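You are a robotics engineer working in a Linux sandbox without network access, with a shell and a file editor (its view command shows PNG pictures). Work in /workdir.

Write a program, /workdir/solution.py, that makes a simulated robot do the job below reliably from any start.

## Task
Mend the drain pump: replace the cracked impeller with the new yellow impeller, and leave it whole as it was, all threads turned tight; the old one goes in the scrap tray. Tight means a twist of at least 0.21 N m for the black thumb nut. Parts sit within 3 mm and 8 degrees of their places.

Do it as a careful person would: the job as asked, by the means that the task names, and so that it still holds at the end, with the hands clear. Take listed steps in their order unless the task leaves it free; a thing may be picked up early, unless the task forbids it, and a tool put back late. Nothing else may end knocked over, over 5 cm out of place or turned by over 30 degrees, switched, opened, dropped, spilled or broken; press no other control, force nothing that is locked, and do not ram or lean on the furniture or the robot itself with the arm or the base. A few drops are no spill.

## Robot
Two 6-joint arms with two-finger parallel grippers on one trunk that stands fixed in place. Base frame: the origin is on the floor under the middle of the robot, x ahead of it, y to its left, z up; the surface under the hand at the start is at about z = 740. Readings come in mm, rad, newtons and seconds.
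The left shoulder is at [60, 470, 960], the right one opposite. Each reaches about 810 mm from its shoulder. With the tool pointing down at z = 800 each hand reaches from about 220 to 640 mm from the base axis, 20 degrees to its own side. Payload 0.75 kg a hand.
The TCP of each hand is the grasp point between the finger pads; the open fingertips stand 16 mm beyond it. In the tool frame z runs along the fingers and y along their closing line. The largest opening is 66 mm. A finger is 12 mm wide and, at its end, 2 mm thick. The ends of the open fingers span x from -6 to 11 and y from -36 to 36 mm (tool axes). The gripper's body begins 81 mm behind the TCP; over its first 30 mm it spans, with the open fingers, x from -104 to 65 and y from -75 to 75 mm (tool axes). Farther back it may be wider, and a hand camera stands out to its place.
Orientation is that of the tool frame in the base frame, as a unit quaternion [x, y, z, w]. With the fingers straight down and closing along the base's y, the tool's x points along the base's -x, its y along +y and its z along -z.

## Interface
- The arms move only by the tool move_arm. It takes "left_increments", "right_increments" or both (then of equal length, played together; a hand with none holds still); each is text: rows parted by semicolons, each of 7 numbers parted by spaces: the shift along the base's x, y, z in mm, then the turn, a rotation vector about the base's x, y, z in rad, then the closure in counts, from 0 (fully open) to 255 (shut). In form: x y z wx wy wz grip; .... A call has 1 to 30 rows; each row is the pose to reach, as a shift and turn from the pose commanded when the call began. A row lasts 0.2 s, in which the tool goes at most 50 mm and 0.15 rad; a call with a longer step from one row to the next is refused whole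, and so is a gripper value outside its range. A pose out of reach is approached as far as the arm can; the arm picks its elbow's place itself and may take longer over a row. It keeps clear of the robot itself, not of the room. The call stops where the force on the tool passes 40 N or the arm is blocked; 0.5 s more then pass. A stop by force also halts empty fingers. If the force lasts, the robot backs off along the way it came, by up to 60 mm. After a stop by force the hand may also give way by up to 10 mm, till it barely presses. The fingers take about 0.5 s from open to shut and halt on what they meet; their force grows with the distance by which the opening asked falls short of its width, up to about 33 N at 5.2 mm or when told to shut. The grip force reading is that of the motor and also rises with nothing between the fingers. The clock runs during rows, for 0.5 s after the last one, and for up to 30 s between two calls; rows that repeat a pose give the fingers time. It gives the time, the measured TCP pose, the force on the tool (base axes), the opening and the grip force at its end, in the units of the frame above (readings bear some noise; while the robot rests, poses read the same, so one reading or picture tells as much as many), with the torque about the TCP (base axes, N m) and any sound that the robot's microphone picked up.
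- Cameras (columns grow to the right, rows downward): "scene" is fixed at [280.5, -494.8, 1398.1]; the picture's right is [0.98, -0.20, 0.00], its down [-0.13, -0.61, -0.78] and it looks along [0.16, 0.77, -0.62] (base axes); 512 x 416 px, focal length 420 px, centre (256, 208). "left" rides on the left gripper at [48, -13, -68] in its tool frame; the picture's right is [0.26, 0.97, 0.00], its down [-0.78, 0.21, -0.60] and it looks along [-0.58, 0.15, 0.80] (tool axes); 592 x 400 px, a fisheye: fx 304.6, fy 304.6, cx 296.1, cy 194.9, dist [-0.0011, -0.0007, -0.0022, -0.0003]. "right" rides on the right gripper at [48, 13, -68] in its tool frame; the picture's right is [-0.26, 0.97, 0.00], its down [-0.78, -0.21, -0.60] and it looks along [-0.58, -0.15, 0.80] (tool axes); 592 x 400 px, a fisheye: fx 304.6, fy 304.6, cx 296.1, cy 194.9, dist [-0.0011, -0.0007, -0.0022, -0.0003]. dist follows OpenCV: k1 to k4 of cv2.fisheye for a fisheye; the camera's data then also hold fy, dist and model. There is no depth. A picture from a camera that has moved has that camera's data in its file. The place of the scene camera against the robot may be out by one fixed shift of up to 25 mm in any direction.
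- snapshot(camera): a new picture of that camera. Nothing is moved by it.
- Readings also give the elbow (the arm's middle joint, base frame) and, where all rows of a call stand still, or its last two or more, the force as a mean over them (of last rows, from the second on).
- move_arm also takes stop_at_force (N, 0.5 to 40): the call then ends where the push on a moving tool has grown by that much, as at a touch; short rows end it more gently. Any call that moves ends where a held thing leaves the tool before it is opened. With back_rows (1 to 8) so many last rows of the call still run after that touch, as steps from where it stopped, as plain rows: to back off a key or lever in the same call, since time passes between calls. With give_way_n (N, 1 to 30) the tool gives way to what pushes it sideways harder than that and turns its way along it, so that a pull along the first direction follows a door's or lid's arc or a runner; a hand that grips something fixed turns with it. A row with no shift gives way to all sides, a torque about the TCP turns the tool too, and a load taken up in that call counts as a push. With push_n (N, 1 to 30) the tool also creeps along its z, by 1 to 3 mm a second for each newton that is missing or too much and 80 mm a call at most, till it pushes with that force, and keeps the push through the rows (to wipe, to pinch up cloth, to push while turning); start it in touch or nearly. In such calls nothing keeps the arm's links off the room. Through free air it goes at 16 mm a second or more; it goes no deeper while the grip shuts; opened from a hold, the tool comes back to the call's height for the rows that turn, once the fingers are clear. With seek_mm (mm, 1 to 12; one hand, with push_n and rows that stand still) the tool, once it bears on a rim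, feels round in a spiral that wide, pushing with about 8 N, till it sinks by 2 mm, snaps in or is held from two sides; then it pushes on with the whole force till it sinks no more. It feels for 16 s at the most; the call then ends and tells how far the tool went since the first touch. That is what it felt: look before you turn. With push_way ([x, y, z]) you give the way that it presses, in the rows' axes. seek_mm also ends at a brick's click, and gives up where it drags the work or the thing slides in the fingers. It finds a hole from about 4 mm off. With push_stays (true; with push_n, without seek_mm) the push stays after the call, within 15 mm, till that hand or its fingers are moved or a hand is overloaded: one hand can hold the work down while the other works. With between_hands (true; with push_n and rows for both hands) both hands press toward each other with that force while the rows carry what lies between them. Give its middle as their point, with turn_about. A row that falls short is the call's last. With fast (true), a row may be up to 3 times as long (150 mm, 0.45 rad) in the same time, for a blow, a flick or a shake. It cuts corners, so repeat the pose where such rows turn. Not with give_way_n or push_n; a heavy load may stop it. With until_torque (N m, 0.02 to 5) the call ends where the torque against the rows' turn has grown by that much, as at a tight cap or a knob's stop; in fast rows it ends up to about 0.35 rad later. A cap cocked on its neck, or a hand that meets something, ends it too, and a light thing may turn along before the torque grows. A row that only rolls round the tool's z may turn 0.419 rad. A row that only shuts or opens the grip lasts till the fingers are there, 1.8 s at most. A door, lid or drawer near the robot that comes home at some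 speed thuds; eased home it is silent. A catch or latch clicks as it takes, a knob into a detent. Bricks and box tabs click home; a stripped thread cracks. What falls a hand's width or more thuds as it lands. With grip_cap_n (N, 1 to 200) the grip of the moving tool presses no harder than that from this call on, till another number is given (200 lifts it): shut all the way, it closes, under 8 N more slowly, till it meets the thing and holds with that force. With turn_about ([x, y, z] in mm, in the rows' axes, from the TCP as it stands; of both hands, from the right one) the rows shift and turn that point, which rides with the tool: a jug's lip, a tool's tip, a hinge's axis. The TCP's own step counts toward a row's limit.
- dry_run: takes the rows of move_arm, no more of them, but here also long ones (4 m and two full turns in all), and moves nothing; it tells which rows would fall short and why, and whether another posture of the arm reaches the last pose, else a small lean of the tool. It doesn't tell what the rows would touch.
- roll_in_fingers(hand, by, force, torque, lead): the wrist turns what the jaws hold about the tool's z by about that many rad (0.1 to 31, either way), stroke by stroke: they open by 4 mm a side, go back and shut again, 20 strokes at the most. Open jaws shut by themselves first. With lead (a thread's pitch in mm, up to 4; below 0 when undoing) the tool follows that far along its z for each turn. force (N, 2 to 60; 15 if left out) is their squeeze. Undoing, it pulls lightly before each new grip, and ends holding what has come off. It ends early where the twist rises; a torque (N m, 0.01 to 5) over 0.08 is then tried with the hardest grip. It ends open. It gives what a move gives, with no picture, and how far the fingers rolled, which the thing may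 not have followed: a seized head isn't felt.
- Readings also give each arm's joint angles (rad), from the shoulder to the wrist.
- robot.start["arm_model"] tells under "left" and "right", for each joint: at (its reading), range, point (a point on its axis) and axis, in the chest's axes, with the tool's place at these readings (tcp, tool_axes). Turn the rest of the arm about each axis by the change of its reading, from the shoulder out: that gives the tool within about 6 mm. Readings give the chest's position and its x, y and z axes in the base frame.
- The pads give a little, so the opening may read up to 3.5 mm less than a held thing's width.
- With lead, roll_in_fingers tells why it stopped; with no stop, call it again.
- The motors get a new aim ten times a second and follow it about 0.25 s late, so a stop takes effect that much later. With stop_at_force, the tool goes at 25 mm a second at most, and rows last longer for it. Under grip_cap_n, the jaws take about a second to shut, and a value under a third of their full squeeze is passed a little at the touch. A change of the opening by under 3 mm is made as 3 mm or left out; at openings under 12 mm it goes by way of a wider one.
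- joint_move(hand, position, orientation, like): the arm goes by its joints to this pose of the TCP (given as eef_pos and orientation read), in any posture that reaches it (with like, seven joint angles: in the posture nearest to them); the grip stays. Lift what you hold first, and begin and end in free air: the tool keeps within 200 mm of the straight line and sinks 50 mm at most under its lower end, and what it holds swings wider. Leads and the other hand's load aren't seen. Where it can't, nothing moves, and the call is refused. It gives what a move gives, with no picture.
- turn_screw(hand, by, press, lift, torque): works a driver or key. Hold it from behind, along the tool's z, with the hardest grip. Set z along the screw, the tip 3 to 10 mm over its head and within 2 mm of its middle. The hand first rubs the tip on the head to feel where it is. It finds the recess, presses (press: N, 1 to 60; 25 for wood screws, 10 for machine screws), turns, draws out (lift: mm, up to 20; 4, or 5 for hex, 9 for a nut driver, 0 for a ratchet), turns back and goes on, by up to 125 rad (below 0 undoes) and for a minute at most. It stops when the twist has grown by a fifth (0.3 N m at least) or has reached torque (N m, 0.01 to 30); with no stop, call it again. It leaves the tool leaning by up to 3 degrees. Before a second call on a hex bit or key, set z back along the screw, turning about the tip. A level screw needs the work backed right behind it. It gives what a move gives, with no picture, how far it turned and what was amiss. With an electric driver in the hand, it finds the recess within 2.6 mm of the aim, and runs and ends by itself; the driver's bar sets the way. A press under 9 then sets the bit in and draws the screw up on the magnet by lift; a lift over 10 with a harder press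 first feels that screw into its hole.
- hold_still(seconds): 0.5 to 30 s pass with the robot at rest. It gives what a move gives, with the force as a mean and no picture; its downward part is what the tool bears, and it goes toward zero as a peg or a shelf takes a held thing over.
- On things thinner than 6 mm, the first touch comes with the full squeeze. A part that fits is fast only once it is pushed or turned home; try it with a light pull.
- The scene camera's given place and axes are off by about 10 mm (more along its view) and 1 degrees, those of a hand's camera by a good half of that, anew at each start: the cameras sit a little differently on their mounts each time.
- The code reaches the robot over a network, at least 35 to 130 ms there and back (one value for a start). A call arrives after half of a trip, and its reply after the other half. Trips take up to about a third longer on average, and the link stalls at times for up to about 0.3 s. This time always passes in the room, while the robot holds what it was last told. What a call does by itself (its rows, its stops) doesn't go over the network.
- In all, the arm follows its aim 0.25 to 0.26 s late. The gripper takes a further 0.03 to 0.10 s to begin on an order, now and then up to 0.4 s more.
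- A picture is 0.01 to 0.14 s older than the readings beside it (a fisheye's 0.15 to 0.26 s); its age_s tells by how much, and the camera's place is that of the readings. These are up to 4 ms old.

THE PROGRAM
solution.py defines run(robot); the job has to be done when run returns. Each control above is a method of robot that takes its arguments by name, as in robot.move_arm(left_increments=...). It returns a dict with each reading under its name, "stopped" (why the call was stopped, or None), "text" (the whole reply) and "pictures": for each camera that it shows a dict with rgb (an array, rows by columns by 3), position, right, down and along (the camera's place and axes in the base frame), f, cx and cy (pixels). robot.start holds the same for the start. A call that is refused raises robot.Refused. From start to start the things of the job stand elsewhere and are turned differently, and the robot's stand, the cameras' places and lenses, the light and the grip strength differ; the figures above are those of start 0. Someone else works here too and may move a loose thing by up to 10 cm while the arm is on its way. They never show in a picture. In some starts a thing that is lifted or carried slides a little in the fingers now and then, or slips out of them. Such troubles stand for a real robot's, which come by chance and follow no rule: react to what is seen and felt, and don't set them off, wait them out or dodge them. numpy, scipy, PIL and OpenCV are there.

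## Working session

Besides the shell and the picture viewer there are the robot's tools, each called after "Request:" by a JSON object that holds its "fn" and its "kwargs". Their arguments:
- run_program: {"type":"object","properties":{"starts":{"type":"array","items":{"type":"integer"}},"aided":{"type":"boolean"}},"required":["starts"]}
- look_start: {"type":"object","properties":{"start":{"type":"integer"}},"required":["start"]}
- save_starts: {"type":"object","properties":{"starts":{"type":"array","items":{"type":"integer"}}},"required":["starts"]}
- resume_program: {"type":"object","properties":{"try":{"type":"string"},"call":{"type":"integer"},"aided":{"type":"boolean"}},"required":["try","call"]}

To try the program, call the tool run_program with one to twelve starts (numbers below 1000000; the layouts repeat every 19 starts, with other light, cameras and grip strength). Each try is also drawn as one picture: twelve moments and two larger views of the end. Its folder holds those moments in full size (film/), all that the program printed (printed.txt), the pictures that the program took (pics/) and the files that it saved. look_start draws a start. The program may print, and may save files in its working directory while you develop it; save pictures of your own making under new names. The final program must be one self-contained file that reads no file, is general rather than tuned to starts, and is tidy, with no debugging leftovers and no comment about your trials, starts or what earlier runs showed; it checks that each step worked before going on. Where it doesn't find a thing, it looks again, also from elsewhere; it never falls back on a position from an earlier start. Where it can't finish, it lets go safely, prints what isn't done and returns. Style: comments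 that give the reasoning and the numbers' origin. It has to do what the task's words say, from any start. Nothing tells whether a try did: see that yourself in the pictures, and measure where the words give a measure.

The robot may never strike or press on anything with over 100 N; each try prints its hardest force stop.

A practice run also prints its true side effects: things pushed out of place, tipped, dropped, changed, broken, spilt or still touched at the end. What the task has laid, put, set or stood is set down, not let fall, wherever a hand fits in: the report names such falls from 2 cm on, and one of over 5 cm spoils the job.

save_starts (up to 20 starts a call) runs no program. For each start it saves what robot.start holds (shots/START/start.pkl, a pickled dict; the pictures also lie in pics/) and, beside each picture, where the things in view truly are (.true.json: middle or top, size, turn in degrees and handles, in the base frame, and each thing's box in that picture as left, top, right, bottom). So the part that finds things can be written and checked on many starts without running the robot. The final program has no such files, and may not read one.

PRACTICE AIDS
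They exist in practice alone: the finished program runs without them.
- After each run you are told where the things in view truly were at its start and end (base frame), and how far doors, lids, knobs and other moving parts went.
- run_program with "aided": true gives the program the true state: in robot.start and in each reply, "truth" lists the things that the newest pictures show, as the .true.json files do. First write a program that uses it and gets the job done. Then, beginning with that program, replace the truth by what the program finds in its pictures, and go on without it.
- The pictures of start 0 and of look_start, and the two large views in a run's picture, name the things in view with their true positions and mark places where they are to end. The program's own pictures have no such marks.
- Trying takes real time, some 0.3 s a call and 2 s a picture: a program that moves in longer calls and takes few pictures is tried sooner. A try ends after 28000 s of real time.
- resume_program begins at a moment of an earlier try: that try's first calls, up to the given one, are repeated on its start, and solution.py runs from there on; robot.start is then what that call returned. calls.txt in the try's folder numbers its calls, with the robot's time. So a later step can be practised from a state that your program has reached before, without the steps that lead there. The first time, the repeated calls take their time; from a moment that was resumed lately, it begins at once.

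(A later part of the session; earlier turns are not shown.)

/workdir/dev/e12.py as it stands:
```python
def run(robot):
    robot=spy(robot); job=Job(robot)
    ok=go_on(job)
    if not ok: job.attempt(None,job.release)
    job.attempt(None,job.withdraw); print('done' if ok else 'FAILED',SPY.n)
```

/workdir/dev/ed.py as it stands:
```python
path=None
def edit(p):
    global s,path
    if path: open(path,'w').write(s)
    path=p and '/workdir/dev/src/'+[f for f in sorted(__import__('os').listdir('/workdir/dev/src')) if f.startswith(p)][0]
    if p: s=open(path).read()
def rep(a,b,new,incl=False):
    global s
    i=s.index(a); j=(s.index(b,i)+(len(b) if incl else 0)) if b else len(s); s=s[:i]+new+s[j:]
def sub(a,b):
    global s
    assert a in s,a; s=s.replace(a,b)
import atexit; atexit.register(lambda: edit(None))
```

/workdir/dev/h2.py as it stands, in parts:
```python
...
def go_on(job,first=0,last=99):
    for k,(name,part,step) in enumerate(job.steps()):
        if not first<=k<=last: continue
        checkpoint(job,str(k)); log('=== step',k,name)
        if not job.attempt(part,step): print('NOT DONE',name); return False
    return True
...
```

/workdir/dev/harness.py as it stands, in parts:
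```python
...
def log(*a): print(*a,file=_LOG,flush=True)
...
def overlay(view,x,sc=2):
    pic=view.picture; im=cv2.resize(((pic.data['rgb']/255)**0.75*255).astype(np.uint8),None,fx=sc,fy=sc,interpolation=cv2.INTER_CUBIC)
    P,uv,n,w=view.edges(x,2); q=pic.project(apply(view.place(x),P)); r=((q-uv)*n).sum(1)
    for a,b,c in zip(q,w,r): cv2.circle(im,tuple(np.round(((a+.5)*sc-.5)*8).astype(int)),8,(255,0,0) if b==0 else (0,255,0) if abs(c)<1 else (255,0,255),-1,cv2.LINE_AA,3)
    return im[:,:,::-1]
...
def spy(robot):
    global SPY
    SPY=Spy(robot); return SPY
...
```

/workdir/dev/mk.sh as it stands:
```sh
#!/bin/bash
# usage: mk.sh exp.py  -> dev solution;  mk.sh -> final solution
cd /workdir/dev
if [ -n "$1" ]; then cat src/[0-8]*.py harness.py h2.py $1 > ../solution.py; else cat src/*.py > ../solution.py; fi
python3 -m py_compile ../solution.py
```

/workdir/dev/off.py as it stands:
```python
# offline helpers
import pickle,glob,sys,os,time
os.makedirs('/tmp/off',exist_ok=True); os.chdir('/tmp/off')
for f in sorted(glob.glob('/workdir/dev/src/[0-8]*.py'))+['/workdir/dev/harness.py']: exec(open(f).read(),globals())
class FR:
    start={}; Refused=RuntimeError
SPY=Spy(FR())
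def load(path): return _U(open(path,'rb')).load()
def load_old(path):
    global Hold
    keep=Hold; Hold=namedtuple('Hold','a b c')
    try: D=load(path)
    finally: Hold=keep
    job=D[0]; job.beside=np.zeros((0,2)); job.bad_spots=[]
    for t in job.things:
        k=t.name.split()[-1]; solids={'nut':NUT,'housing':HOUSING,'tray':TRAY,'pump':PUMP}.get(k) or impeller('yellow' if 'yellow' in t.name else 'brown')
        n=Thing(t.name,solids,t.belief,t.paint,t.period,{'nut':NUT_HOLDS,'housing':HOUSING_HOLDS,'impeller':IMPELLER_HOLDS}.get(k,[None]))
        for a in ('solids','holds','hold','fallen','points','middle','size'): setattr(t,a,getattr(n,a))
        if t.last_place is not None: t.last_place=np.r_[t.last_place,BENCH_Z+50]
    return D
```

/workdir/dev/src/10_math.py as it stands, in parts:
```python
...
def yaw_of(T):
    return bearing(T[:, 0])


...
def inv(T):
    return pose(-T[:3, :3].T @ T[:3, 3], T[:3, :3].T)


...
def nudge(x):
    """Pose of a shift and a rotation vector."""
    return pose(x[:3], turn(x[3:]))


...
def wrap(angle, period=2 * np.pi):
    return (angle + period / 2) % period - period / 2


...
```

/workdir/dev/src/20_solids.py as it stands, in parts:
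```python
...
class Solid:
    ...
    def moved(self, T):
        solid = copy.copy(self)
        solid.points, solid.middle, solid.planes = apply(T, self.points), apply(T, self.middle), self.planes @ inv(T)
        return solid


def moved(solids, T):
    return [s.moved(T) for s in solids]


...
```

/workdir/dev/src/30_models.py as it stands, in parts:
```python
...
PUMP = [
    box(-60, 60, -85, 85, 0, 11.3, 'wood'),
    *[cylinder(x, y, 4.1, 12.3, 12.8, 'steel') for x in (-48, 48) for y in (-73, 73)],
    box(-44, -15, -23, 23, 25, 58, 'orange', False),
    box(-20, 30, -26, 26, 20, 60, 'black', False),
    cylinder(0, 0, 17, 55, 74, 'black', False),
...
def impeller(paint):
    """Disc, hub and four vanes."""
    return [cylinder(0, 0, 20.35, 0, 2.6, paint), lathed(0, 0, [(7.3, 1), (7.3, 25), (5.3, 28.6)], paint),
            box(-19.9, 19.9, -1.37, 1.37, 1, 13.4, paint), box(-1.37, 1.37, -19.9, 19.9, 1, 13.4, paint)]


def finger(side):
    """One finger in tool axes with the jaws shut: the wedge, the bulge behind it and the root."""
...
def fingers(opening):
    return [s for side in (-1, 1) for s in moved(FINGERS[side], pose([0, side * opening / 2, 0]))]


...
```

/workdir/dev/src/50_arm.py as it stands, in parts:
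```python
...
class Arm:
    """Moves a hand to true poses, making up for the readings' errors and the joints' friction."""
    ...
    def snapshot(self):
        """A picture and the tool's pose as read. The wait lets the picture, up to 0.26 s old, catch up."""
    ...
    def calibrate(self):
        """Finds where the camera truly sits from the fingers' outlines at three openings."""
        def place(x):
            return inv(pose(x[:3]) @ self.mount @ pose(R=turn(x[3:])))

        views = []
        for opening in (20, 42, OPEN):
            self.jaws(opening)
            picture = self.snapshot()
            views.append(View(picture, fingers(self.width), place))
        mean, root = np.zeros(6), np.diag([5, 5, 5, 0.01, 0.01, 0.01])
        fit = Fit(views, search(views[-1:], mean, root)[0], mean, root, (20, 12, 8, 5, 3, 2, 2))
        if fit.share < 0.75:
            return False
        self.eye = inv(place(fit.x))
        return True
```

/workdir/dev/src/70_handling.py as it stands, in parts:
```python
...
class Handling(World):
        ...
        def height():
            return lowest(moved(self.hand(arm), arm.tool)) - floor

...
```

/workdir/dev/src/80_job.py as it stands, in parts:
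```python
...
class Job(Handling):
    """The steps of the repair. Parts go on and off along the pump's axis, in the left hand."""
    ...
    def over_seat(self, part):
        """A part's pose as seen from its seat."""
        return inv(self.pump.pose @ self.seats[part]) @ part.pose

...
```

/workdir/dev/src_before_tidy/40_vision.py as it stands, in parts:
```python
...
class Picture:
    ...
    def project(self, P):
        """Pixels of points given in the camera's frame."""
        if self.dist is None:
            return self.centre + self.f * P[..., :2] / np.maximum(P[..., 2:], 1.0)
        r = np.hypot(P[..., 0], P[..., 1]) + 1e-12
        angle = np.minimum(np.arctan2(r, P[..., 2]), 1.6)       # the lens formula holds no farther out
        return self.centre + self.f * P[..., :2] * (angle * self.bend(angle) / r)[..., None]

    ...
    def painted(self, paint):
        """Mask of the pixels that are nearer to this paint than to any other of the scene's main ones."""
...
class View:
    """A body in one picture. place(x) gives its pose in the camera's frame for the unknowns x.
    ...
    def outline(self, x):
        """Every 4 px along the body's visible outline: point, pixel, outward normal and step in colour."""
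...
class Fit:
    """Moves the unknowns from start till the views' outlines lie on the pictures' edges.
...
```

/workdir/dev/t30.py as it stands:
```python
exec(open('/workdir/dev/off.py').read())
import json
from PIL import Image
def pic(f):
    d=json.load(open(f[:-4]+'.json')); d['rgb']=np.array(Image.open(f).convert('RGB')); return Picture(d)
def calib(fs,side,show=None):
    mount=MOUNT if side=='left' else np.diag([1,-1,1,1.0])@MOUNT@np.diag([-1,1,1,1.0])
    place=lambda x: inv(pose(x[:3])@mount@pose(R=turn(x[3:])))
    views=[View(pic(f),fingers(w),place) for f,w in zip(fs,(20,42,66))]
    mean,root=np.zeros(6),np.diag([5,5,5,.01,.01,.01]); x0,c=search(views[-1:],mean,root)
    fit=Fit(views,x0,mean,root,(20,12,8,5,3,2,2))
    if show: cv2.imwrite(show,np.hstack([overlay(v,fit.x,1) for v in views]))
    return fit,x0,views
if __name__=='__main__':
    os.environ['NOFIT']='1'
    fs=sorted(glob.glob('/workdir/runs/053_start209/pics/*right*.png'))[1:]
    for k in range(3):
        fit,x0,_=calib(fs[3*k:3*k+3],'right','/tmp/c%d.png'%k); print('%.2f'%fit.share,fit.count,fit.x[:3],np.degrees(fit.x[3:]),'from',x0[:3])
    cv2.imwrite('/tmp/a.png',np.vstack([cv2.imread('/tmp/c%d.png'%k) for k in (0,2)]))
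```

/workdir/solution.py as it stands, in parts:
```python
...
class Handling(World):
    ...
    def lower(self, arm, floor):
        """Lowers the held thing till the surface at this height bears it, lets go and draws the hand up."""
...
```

View /tmp/a.png

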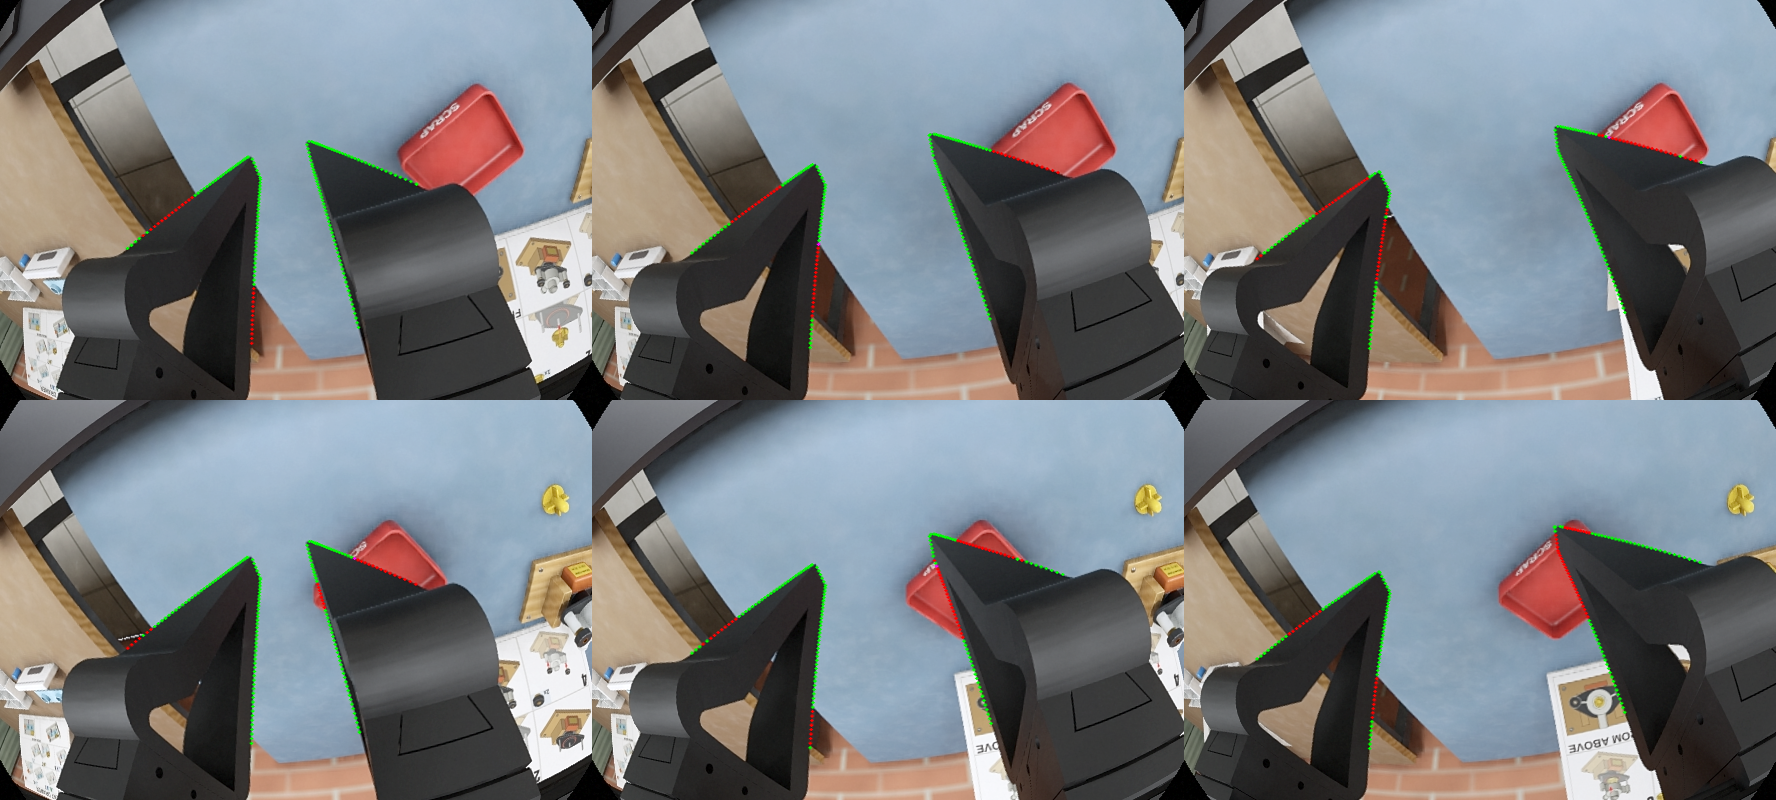

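```bash
cd /workdir/dev && cat > t31.py <<'EOF'
exec(open('/workdir/dev/t30.py').read().split("if __name__")[0])
os.environ['NOFIT']='1'; os.environ['OMP_NUM_THREADS']='1'
from multiprocessing import Pool
def judge(fit,views):
    n=0
    for v in views:
        _,uv,normal,_=v.outline(fit.x); u,w=(uv+4*normal).round().astype(int).T
        n+=v.picture.painted('bench')[w,u].sum()
    return fit.share,fit.count/max(n,1)
def one(a):
    d,side=a; fs=sorted(glob.glob(d+'/pics/*%s*.png'%side),key=lambda p:int(os.path.basename(p).split('_')[0]))[1:4]
    if len(fs)<3: return None
    fit,x0,views=calib(fs,side); good=judge(fit,views); bad=[]; rng=np.random.default_rng(1)
    for k in range(6):
        s=fit.x+np.r_[rng.normal(0,4+k,3),0,0,0]
        try: f=Fit(views,s,np.zeros(6),np.diag([5,5,5,.01,.01,.01]),(8,5,3,2,2))
        except Exception as e: continue
        e=np.linalg.norm((f.x-fit.x)[:3])
        if e>1.5: bad.append((*judge(f,views),e))
    return d[-12:],side,good,bad,fit.x[:3]
ds=sorted(glob.glob('/workdir/runs/04[345]_start*')+glob.glob('/workdir/runs/05[123]_start*'))
with Pool(os.cpu_count()) as p: R=[r for r in p.map(one,[(d,s) for d in ds for s in ('right','left')]) if r]
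for side in ('right','left'):
    g=np.array([r[2] for r in R if r[1]==side]); print(side,len(g),'share',np.sort(g[:,0])[:6],'ratio',np.sort(g[:,1])[:6])
b=np.array([x for r in R for x in r[3]]); print(len(b),'wrong fits; best by share'); print(b[np.argsort(-b[:,0])[:10]].T)
print('offset sd',np.std([r[4] for r in R],0),'max',np.abs([r[4] for r in R]).max(0))
EOF
time python3 t31.py
```

```text
right 33 share [0.66 0.68 0.71 0.71 0.71 0.71] ratio [1.01 1.04 1.05 1.06 1.07 1.07]
left 32 share [0.91 0.95 0.95 0.95 0.95 0.95] ratio [0.98 1.03 1.03 1.03 1.06 1.06]
139 wrong fits; best by share
[[0.55 0.55 0.54 0.54 0.53 0.53 0.53 0.5  0.49 0.48]
 [0.68 0.71 0.68 0.85 0.83 0.87 0.87 0.6  0.75 0.65]
 [2.95 2.32 2.84 4.78 3.4  3.38 3.4  1.8  5.28 2.16]]
offset sd [4.84 3.95 5.79] max [12.04 10.69 16.32]
real	0m18.688s
user	0m31.353s
sys	0m1.649s
```

```bash
cd /workdir/dev && cat > p6.py <<'EOF'
exec(open('ed.py').read()); edit('50')
sub("""        if fit.share < 0.75:
            return False
""","""        # An edge is bound to show only against the bench; the tray or the floor beyond may be as dark as a finger.
        backed = 0
        for view in views:
            _, uv, normal, _ = view.outline(fit.x)
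            u, v = (uv + 4 * normal).round().astype(int).T
            backed += view.picture.painted('bench')[v, u].sum()
        if fit.share < (0.5 if fit.count > 0.92 * backed else 0.75):
            return False
""")
EOF
python3 p6.py && ./mk.sh e12.py
```

```text
(no output)
```

Request:
{"fn": "run_program", "kwargs": {"starts": [209,210,211,212,213,214,215,216,217,218,219,221]}}

```text
start 209: the program ran to its end; ended at 779 s after 556 calls; force stops 0; side effects: none; picture: runs/054_start209/film.png
truly, at the start (base frame, mm): yellow impeller middle [388.0, 189.0, 754.0], turned 108.0 degrees; pump housing middle [556.0, 250.0, 846.0], turned -90.0 degrees; black thumb nut middle [528.0, 304.0, 856.0], turned -90.0 degrees; black thumb nut middle [528.0, 196.0, 856.0], turned -90.0 degrees; drain scrap top [448.0, -67.0, 744.0], turned -57.0 degrees; scrap tray middle [448.0, -67.0, 755.0], turned -57.0 degrees; pump leaflet middle [726.0, 97.0, 873.0], turned -88.0 degrees
truly, at the end (base frame, mm): pump housing middle [557.0, 250.0, 846.0], turned -90.0 degrees; black thumb nut middle [528.0, 304.0, 856.0], turned 169.0 degrees; black thumb nut middle [528.0, 196.0, 856.0], turned 177.0 degrees; cracked impeller middle [452.0, -66.0, 758.0], turned -150.0 degrees; drain scrap top [448.0, -67.0, 744.0], turned -57.0 degrees; scrap tray middle [448.0, -67.0, 755.0], turned -57.0 degrees
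done 556

start 210: the program ran to its end; ended at 830 s after 581 calls; force stops 0; side effects: none; picture: runs/054_start210/film.png
truly, at the start (base frame, mm): yellow impeller middle [352.0, 189.0, 754.0], turned -167.0 degrees; pump housing middle [556.0, 200.0, 846.0], turned -90.0 degrees; black thumb nut middle [528.0, 254.0, 856.0], turned -90.0 degrees; black thumb nut middle [528.0, 146.0, 856.0], turned -90.0 degrees; drain scrap top [470.0, -30.0, 744.0], turned -167.0 degrees; scrap tray middle [470.0, -30.0, 755.0], turned -167.0 degrees
truly, at the end (base frame, mm): pump housing middle [557.0, 200.0, 846.0], turned -90.0 degrees; black thumb nut middle [528.0, 254.0, 856.0], turned 141.0 degrees; black thumb nut middle [528.0, 146.0, 856.0], turned 176.0 degrees; cracked impeller middle [470.0, -31.0, 758.0], turned -170.0 degrees; drain scrap top [470.0, -30.0, 744.0], turned -167.0 degrees
Trouble: the pump housing has slid in the fingers
done 581

start 211: the program ran to its end; ended at 895 s after 619 calls; force stops 0; side effects: none; picture: runs/054_start211/film.png
truly, at the start (base frame, mm): yellow impeller middle [619.0, 124.0, 754.0], turned -129.0 degrees; pump housing middle [506.0, 200.0, 846.0], turned -90.0 degrees; black thumb nut middle [478.0, 254.0, 856.0], turned -90.0 degrees; black thumb nut middle [478.0, 146.0, 856.0], turned -90.0 degrees; drain scrap top [460.0, -163.0, 744.0], turned -117.0 degrees; scrap tray middle [460.0, -163.0, 755.0], turned -117.0 degrees
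truly, at the end (base frame, mm): pump housing middle [506.0, 200.0, 846.0], turned -90.0 degrees; black thumb nut middle [478.0, 254.0, 856.0], turned 165.0 degrees; black thumb nut middle [478.0, 146.0, 856.0], turned 162.0 degrees; cracked impeller middle [457.0, -164.0, 758.0], turned 171.0 degrees; drain scrap top [460.0, -163.0, 744.0], turned -117.0 degrees; scrap tray middle [460.0, -163.0, 755.0], turned -117.0 degrees
done 619

start 212: the program ran to its end; ended at 774 s after 558 calls; force stops 0; side effects: none; picture: runs/054_start212/film.png
truly, at the start (base frame, mm): yellow impeller middle [355.0, 121.0, 754.0], turned 161.0 degrees; pump housing middle [506.0, 150.0, 846.0], turned -90.0 degrees; black thumb nut middle [478.0, 204.0, 856.0], turned -90.0 degrees; black thumb nut middle [478.0, 96.0, 856.0], turned -90.0 degrees; drain scrap top [402.0, -120.0, 744.0], turned 48.0 degrees; scrap tray middle [402.0, -120.0, 755.0], turned 48.0 degrees
truly, at the end (base frame, mm): pump housing middle [507.0, 150.0, 846.0], turned -90.0 degrees; black thumb nut middle [478.0, 204.0, 856.0], turned 165.0 degrees; black thumb nut middle [478.0, 96.0, 856.0], turned 163.0 degrees; cracked impeller middle [403.0, -120.0, 758.0], turned -134.0 degrees; drain scrap top [402.0, -120.0, 744.0], turned 48.0 degrees; scrap tray middle [402.0, -120.0, 755.0], turned 48.0 degrees
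done 558

start 213: the program ran to its end; ended at 862 s after 621 calls; force stops 1, the hardest at 40 N; side effects: none; picture: runs/054_start213/film.png
truly, at the start (base frame, mm): yellow impeller middle [367.0, 51.0, 754.0], turned 63.0 degrees; pump housing middle [506.0, 200.0, 846.0], turned -90.0 degrees; black thumb nut middle [478.0, 254.0, 856.0], turned -90.0 degrees; black thumb nut middle [478.0, 146.0, 856.0], turned -90.0 degrees; drain scrap top [428.0, -159.0, 744.0], turned -90.0 degrees; scrap tray middle [428.0, -159.0, 755.0], turned -90.0 degrees
truly, at the end (base frame, mm): pump housing middle [507.0, 200.0, 846.0], turned -90.0 degrees; black thumb nut middle [478.0, 254.0, 856.0], turned 155.0 degrees; black thumb nut middle [478.0, 146.0, 856.0], turned -172.0 degrees; cracked impeller middle [430.0, -160.0, 758.0], turned -79.0 degrees; drain scrap top [428.0, -159.0, 744.0], turned -90.0 degrees; scrap tray middle [428.0, -159.0, 755.0], turned -90.0 degrees
done 621

start 214: the program ran to its end; ended at 876 s after 623 calls; force stops 0; side effects: none; picture: runs/054_start214/film.png
truly, at the start (base frame, mm): yellow impeller middle [311.0, 147.0, 754.0], turned -126.0 degrees; pump housing middle [506.0, 150.0, 846.0], turned -90.0 degrees; black thumb nut middle [478.0, 204.0, 856.0], turned -90.0 degrees; black thumb nut middle [478.0, 96.0, 856.0], turned -90.0 degrees; drain scrap top [395.0, -93.0, 744.0], turned -87.0 degrees; scrap tray middle [395.0, -93.0, 755.0], turned -87.0 degrees; pump leaflet middle [718.0, -48.0, 873.0], turned -79.0 degrees
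truly, at the end (base frame, mm): pump housing middle [506.0, 150.0, 846.0], turned -90.0 degrees; black thumb nut middle [478.0, 204.0, 856.0], turned 157.0 degrees; black thumb nut middle [478.0, 96.0, 856.0], turned 178.0 degrees; cracked impeller middle [396.0, -93.0, 758.0], turned -87.0 degrees; drain scrap top [395.0, -93.0, 744.0], turned -87.0 degrees; scrap tray middle [395.0, -93.0, 755.0], turned -87.0 degrees
done 623

start 215: the program ran to its end; ended at 799 s after 566 calls; force stops 0; side effects: none; picture: runs/054_start215/film.png
truly, at the start (base frame, mm): yellow impeller middle [405.0, 190.0, 754.0], turned -60.0 degrees; pump housing middle [556.0, 200.0, 846.0], turned -90.0 degrees; black thumb nut middle [528.0, 254.0, 856.0], turned -90.0 degrees; black thumb nut middle [528.0, 146.0, 856.0], turned -90.0 degrees; drain scrap top [594.0, -168.0, 744.0], turned -88.0 degrees; scrap tray middle [594.0, -168.0, 755.0], turned -88.0 degrees
truly, at the end (base frame, mm): pump housing middle [557.0, 200.0, 846.0], turned -90.0 degrees; black thumb nut middle [528.0, 254.0, 856.0], turned 174.0 degrees; black thumb nut middle [528.0, 146.0, 856.0], turned 171.0 degrees; cracked impeller middle [596.0, -168.0, 758.0], turned 164.0 degrees; drain scrap top [595.0, -167.0, 744.0], turned -88.0 degrees; scrap tray middle [595.0, -167.0, 755.0], turned -88.0 degrees
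done 566

start 216: the program ran to its end; ended at 858 s after 600 calls; force stops 0; side effects: none; picture: runs/054_start216/film.png
truly, at the start (base frame, mm): yellow impeller middle [557.0, -29.0, 754.0], turned 6.0 degrees; pump housing middle [506.0, 200.0, 846.0], turned -90.0 degrees; black thumb nut middle [478.0, 254.0, 856.0], turned -90.0 degrees; black thumb nut middle [478.0, 146.0, 856.0], turned -90.0 degrees; cracked impeller middle [490.0, 200.0, 836.0], turned -90.0 degrees; drain scrap top [433.0, -166.0, 744.0], turned -87.0 degrees; scrap tray middle [433.0, -166.0, 755.0], turned -87.0 degrees; pump leaflet middle [759.0, 161.0, 873.0], turned -72.0 degrees
truly, at the end (base frame, mm): pump housing middle [506.0, 199.0, 846.0], turned -91.0 degrees; black thumb nut middle [478.0, 254.0, 856.0], turned -169.0 degrees; black thumb nut middle [478.0, 146.0, 856.0], turned 168.0 degrees; cracked impeller middle [435.0, -167.0, 758.0], turned -149.0 degrees; drain scrap top [433.0, -166.0, 744.0], turned -87.0 degrees; scrap tray middle [433.0, -166.0, 755.0], turned -87.0 degrees
done 600

start 217: the program ran to its end; ended at 846 s after 571 calls; force stops 0; side effects: none; picture: runs/054_start217/film.png
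truly, at the start (base frame, mm): yellow impeller middle [292.0, 54.0, 754.0], turned 42.0 degrees; pump housing middle [506.0, 150.0, 846.0], turned -90.0 degrees; black thumb nut middle [478.0, 204.0, 856.0], turned -90.0 degrees; black thumb nut middle [478.0, 96.0, 856.0], turned -90.0 degrees; drain scrap top [494.0, -108.0, 744.0], turned -87.0 degrees; scrap tray middle [494.0, -108.0, 755.0], turned -87.0 degrees; pump leaflet middle [699.0, 53.0, 873.0], turned -84.0 degrees
truly, at the end (base frame, mm): pump housing middle [507.0, 150.0, 846.0], turned -90.0 degrees; black thumb nut middle [478.0, 96.0, 856.0], turned 174.0 degrees; cracked impeller middle [494.0, -106.0, 758.0], turned -141.0 degrees; drain scrap top [494.0, -108.0, 744.0], turned -87.0 degrees; scrap tray middle [494.0, -108.0, 755.0], turned -87.0 degrees
done 571

start 218: the program ran to its end; ended at 894 s after 606 calls; force stops 1, the hardest at 42 N; side effects: none; picture: runs/054_start218/film.png
truly, at the start (base frame, mm): yellow impeller middle [521.0, -39.0, 754.0], turned -153.0 degrees; pump housing middle [506.0, 150.0, 846.0], turned -90.0 degrees; black thumb nut middle [478.0, 204.0, 856.0], turned -90.0 degrees; black thumb nut middle [478.0, 96.0, 856.0], turned -90.0 degrees; drain scrap top [464.0, -204.0, 744.0], turned -64.0 degrees; scrap tray middle [464.0, -204.0, 755.0], turned -64.0 degrees; pump leaflet middle [751.0, 138.0, 873.0], turned -78.0 degrees
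truly, at the end (base frame, mm): pump housing middle [507.0, 150.0, 846.0], turned -90.0 degrees; black thumb nut middle [478.0, 204.0, 856.0], turned 175.0 degrees; black thumb nut middle [478.0, 96.0, 856.0], turned 180.0 degrees; cracked impeller middle [466.0, -202.0, 758.0], turned -132.0 degrees; drain scrap top [465.0, -204.0, 744.0], turned -64.0 degrees; scrap tray middle [465.0, -204.0, 755.0], turned -64.0 degrees
done 606

start 219: the program ran to its end; ended at 900 s after 628 calls; force stops 0; side effects: none; picture: runs/054_start219/film.png
truly, at the start (base frame, mm): yellow impeller middle [656.0, 159.0, 754.0], turned -164.0 degrees; pump housing middle [556.0, 200.0, 846.0], turned -90.0 degrees; black thumb nut middle [528.0, 254.0, 856.0], turned -90.0 degrees; black thumb nut middle [528.0, 146.0, 856.0], turned -90.0 degrees; drain scrap top [540.0, -131.0, 744.0], turned -105.0 degrees; scrap tray middle [540.0, -131.0, 755.0], turned -105.0 degrees
truly, at the end (base frame, mm): pump housing middle [556.0, 199.0, 846.0], turned -90.0 degrees; black thumb nut middle [528.0, 254.0, 856.0], turned 164.0 degrees; black thumb nut middle [528.0, 146.0, 856.0], turned 167.0 degrees; cracked impeller middle [539.0, -133.0, 758.0], turned -99.0 degrees; drain scrap top [540.0, -131.0, 744.0], turned -105.0 degrees; scrap tray middle [540.0, -131.0, 755.0], turned -105.0 degrees
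done 628

start 221: the program ran to its end; ended at 896 s after 617 calls; force stops 0; side effects: none; picture: runs/054_start221/film.png
truly, at the start (base frame, mm): yellow impeller middle [595.0, 147.0, 754.0], turned -94.0 degrees; pump housing middle [506.0, 150.0, 846.0], turned -90.0 degrees; black thumb nut middle [478.0, 204.0, 856.0], turned -90.0 degrees; black thumb nut middle [478.0, 96.0, 856.0], turned -90.0 degrees; drain scrap top [405.0, -119.0, 744.0], turned 36.0 degrees; scrap tray middle [405.0, -119.0, 755.0], turned 36.0 degrees
truly, at the end (base frame, mm): pump housing middle [507.0, 150.0, 846.0], turned -90.0 degrees; black thumb nut middle [478.0, 204.0, 856.0], turned 95.0 degrees; black thumb nut middle [478.0, 96.0, 856.0], turned 165.0 degrees; cracked impeller middle [407.0, -120.0, 758.0], turned -121.0 degrees; drain scrap top [405.0, -119.0, 744.0], turned 36.0 degrees; scrap tray middle [405.0, -119.0, 755.0], turned 36.0 degrees
done 617
```

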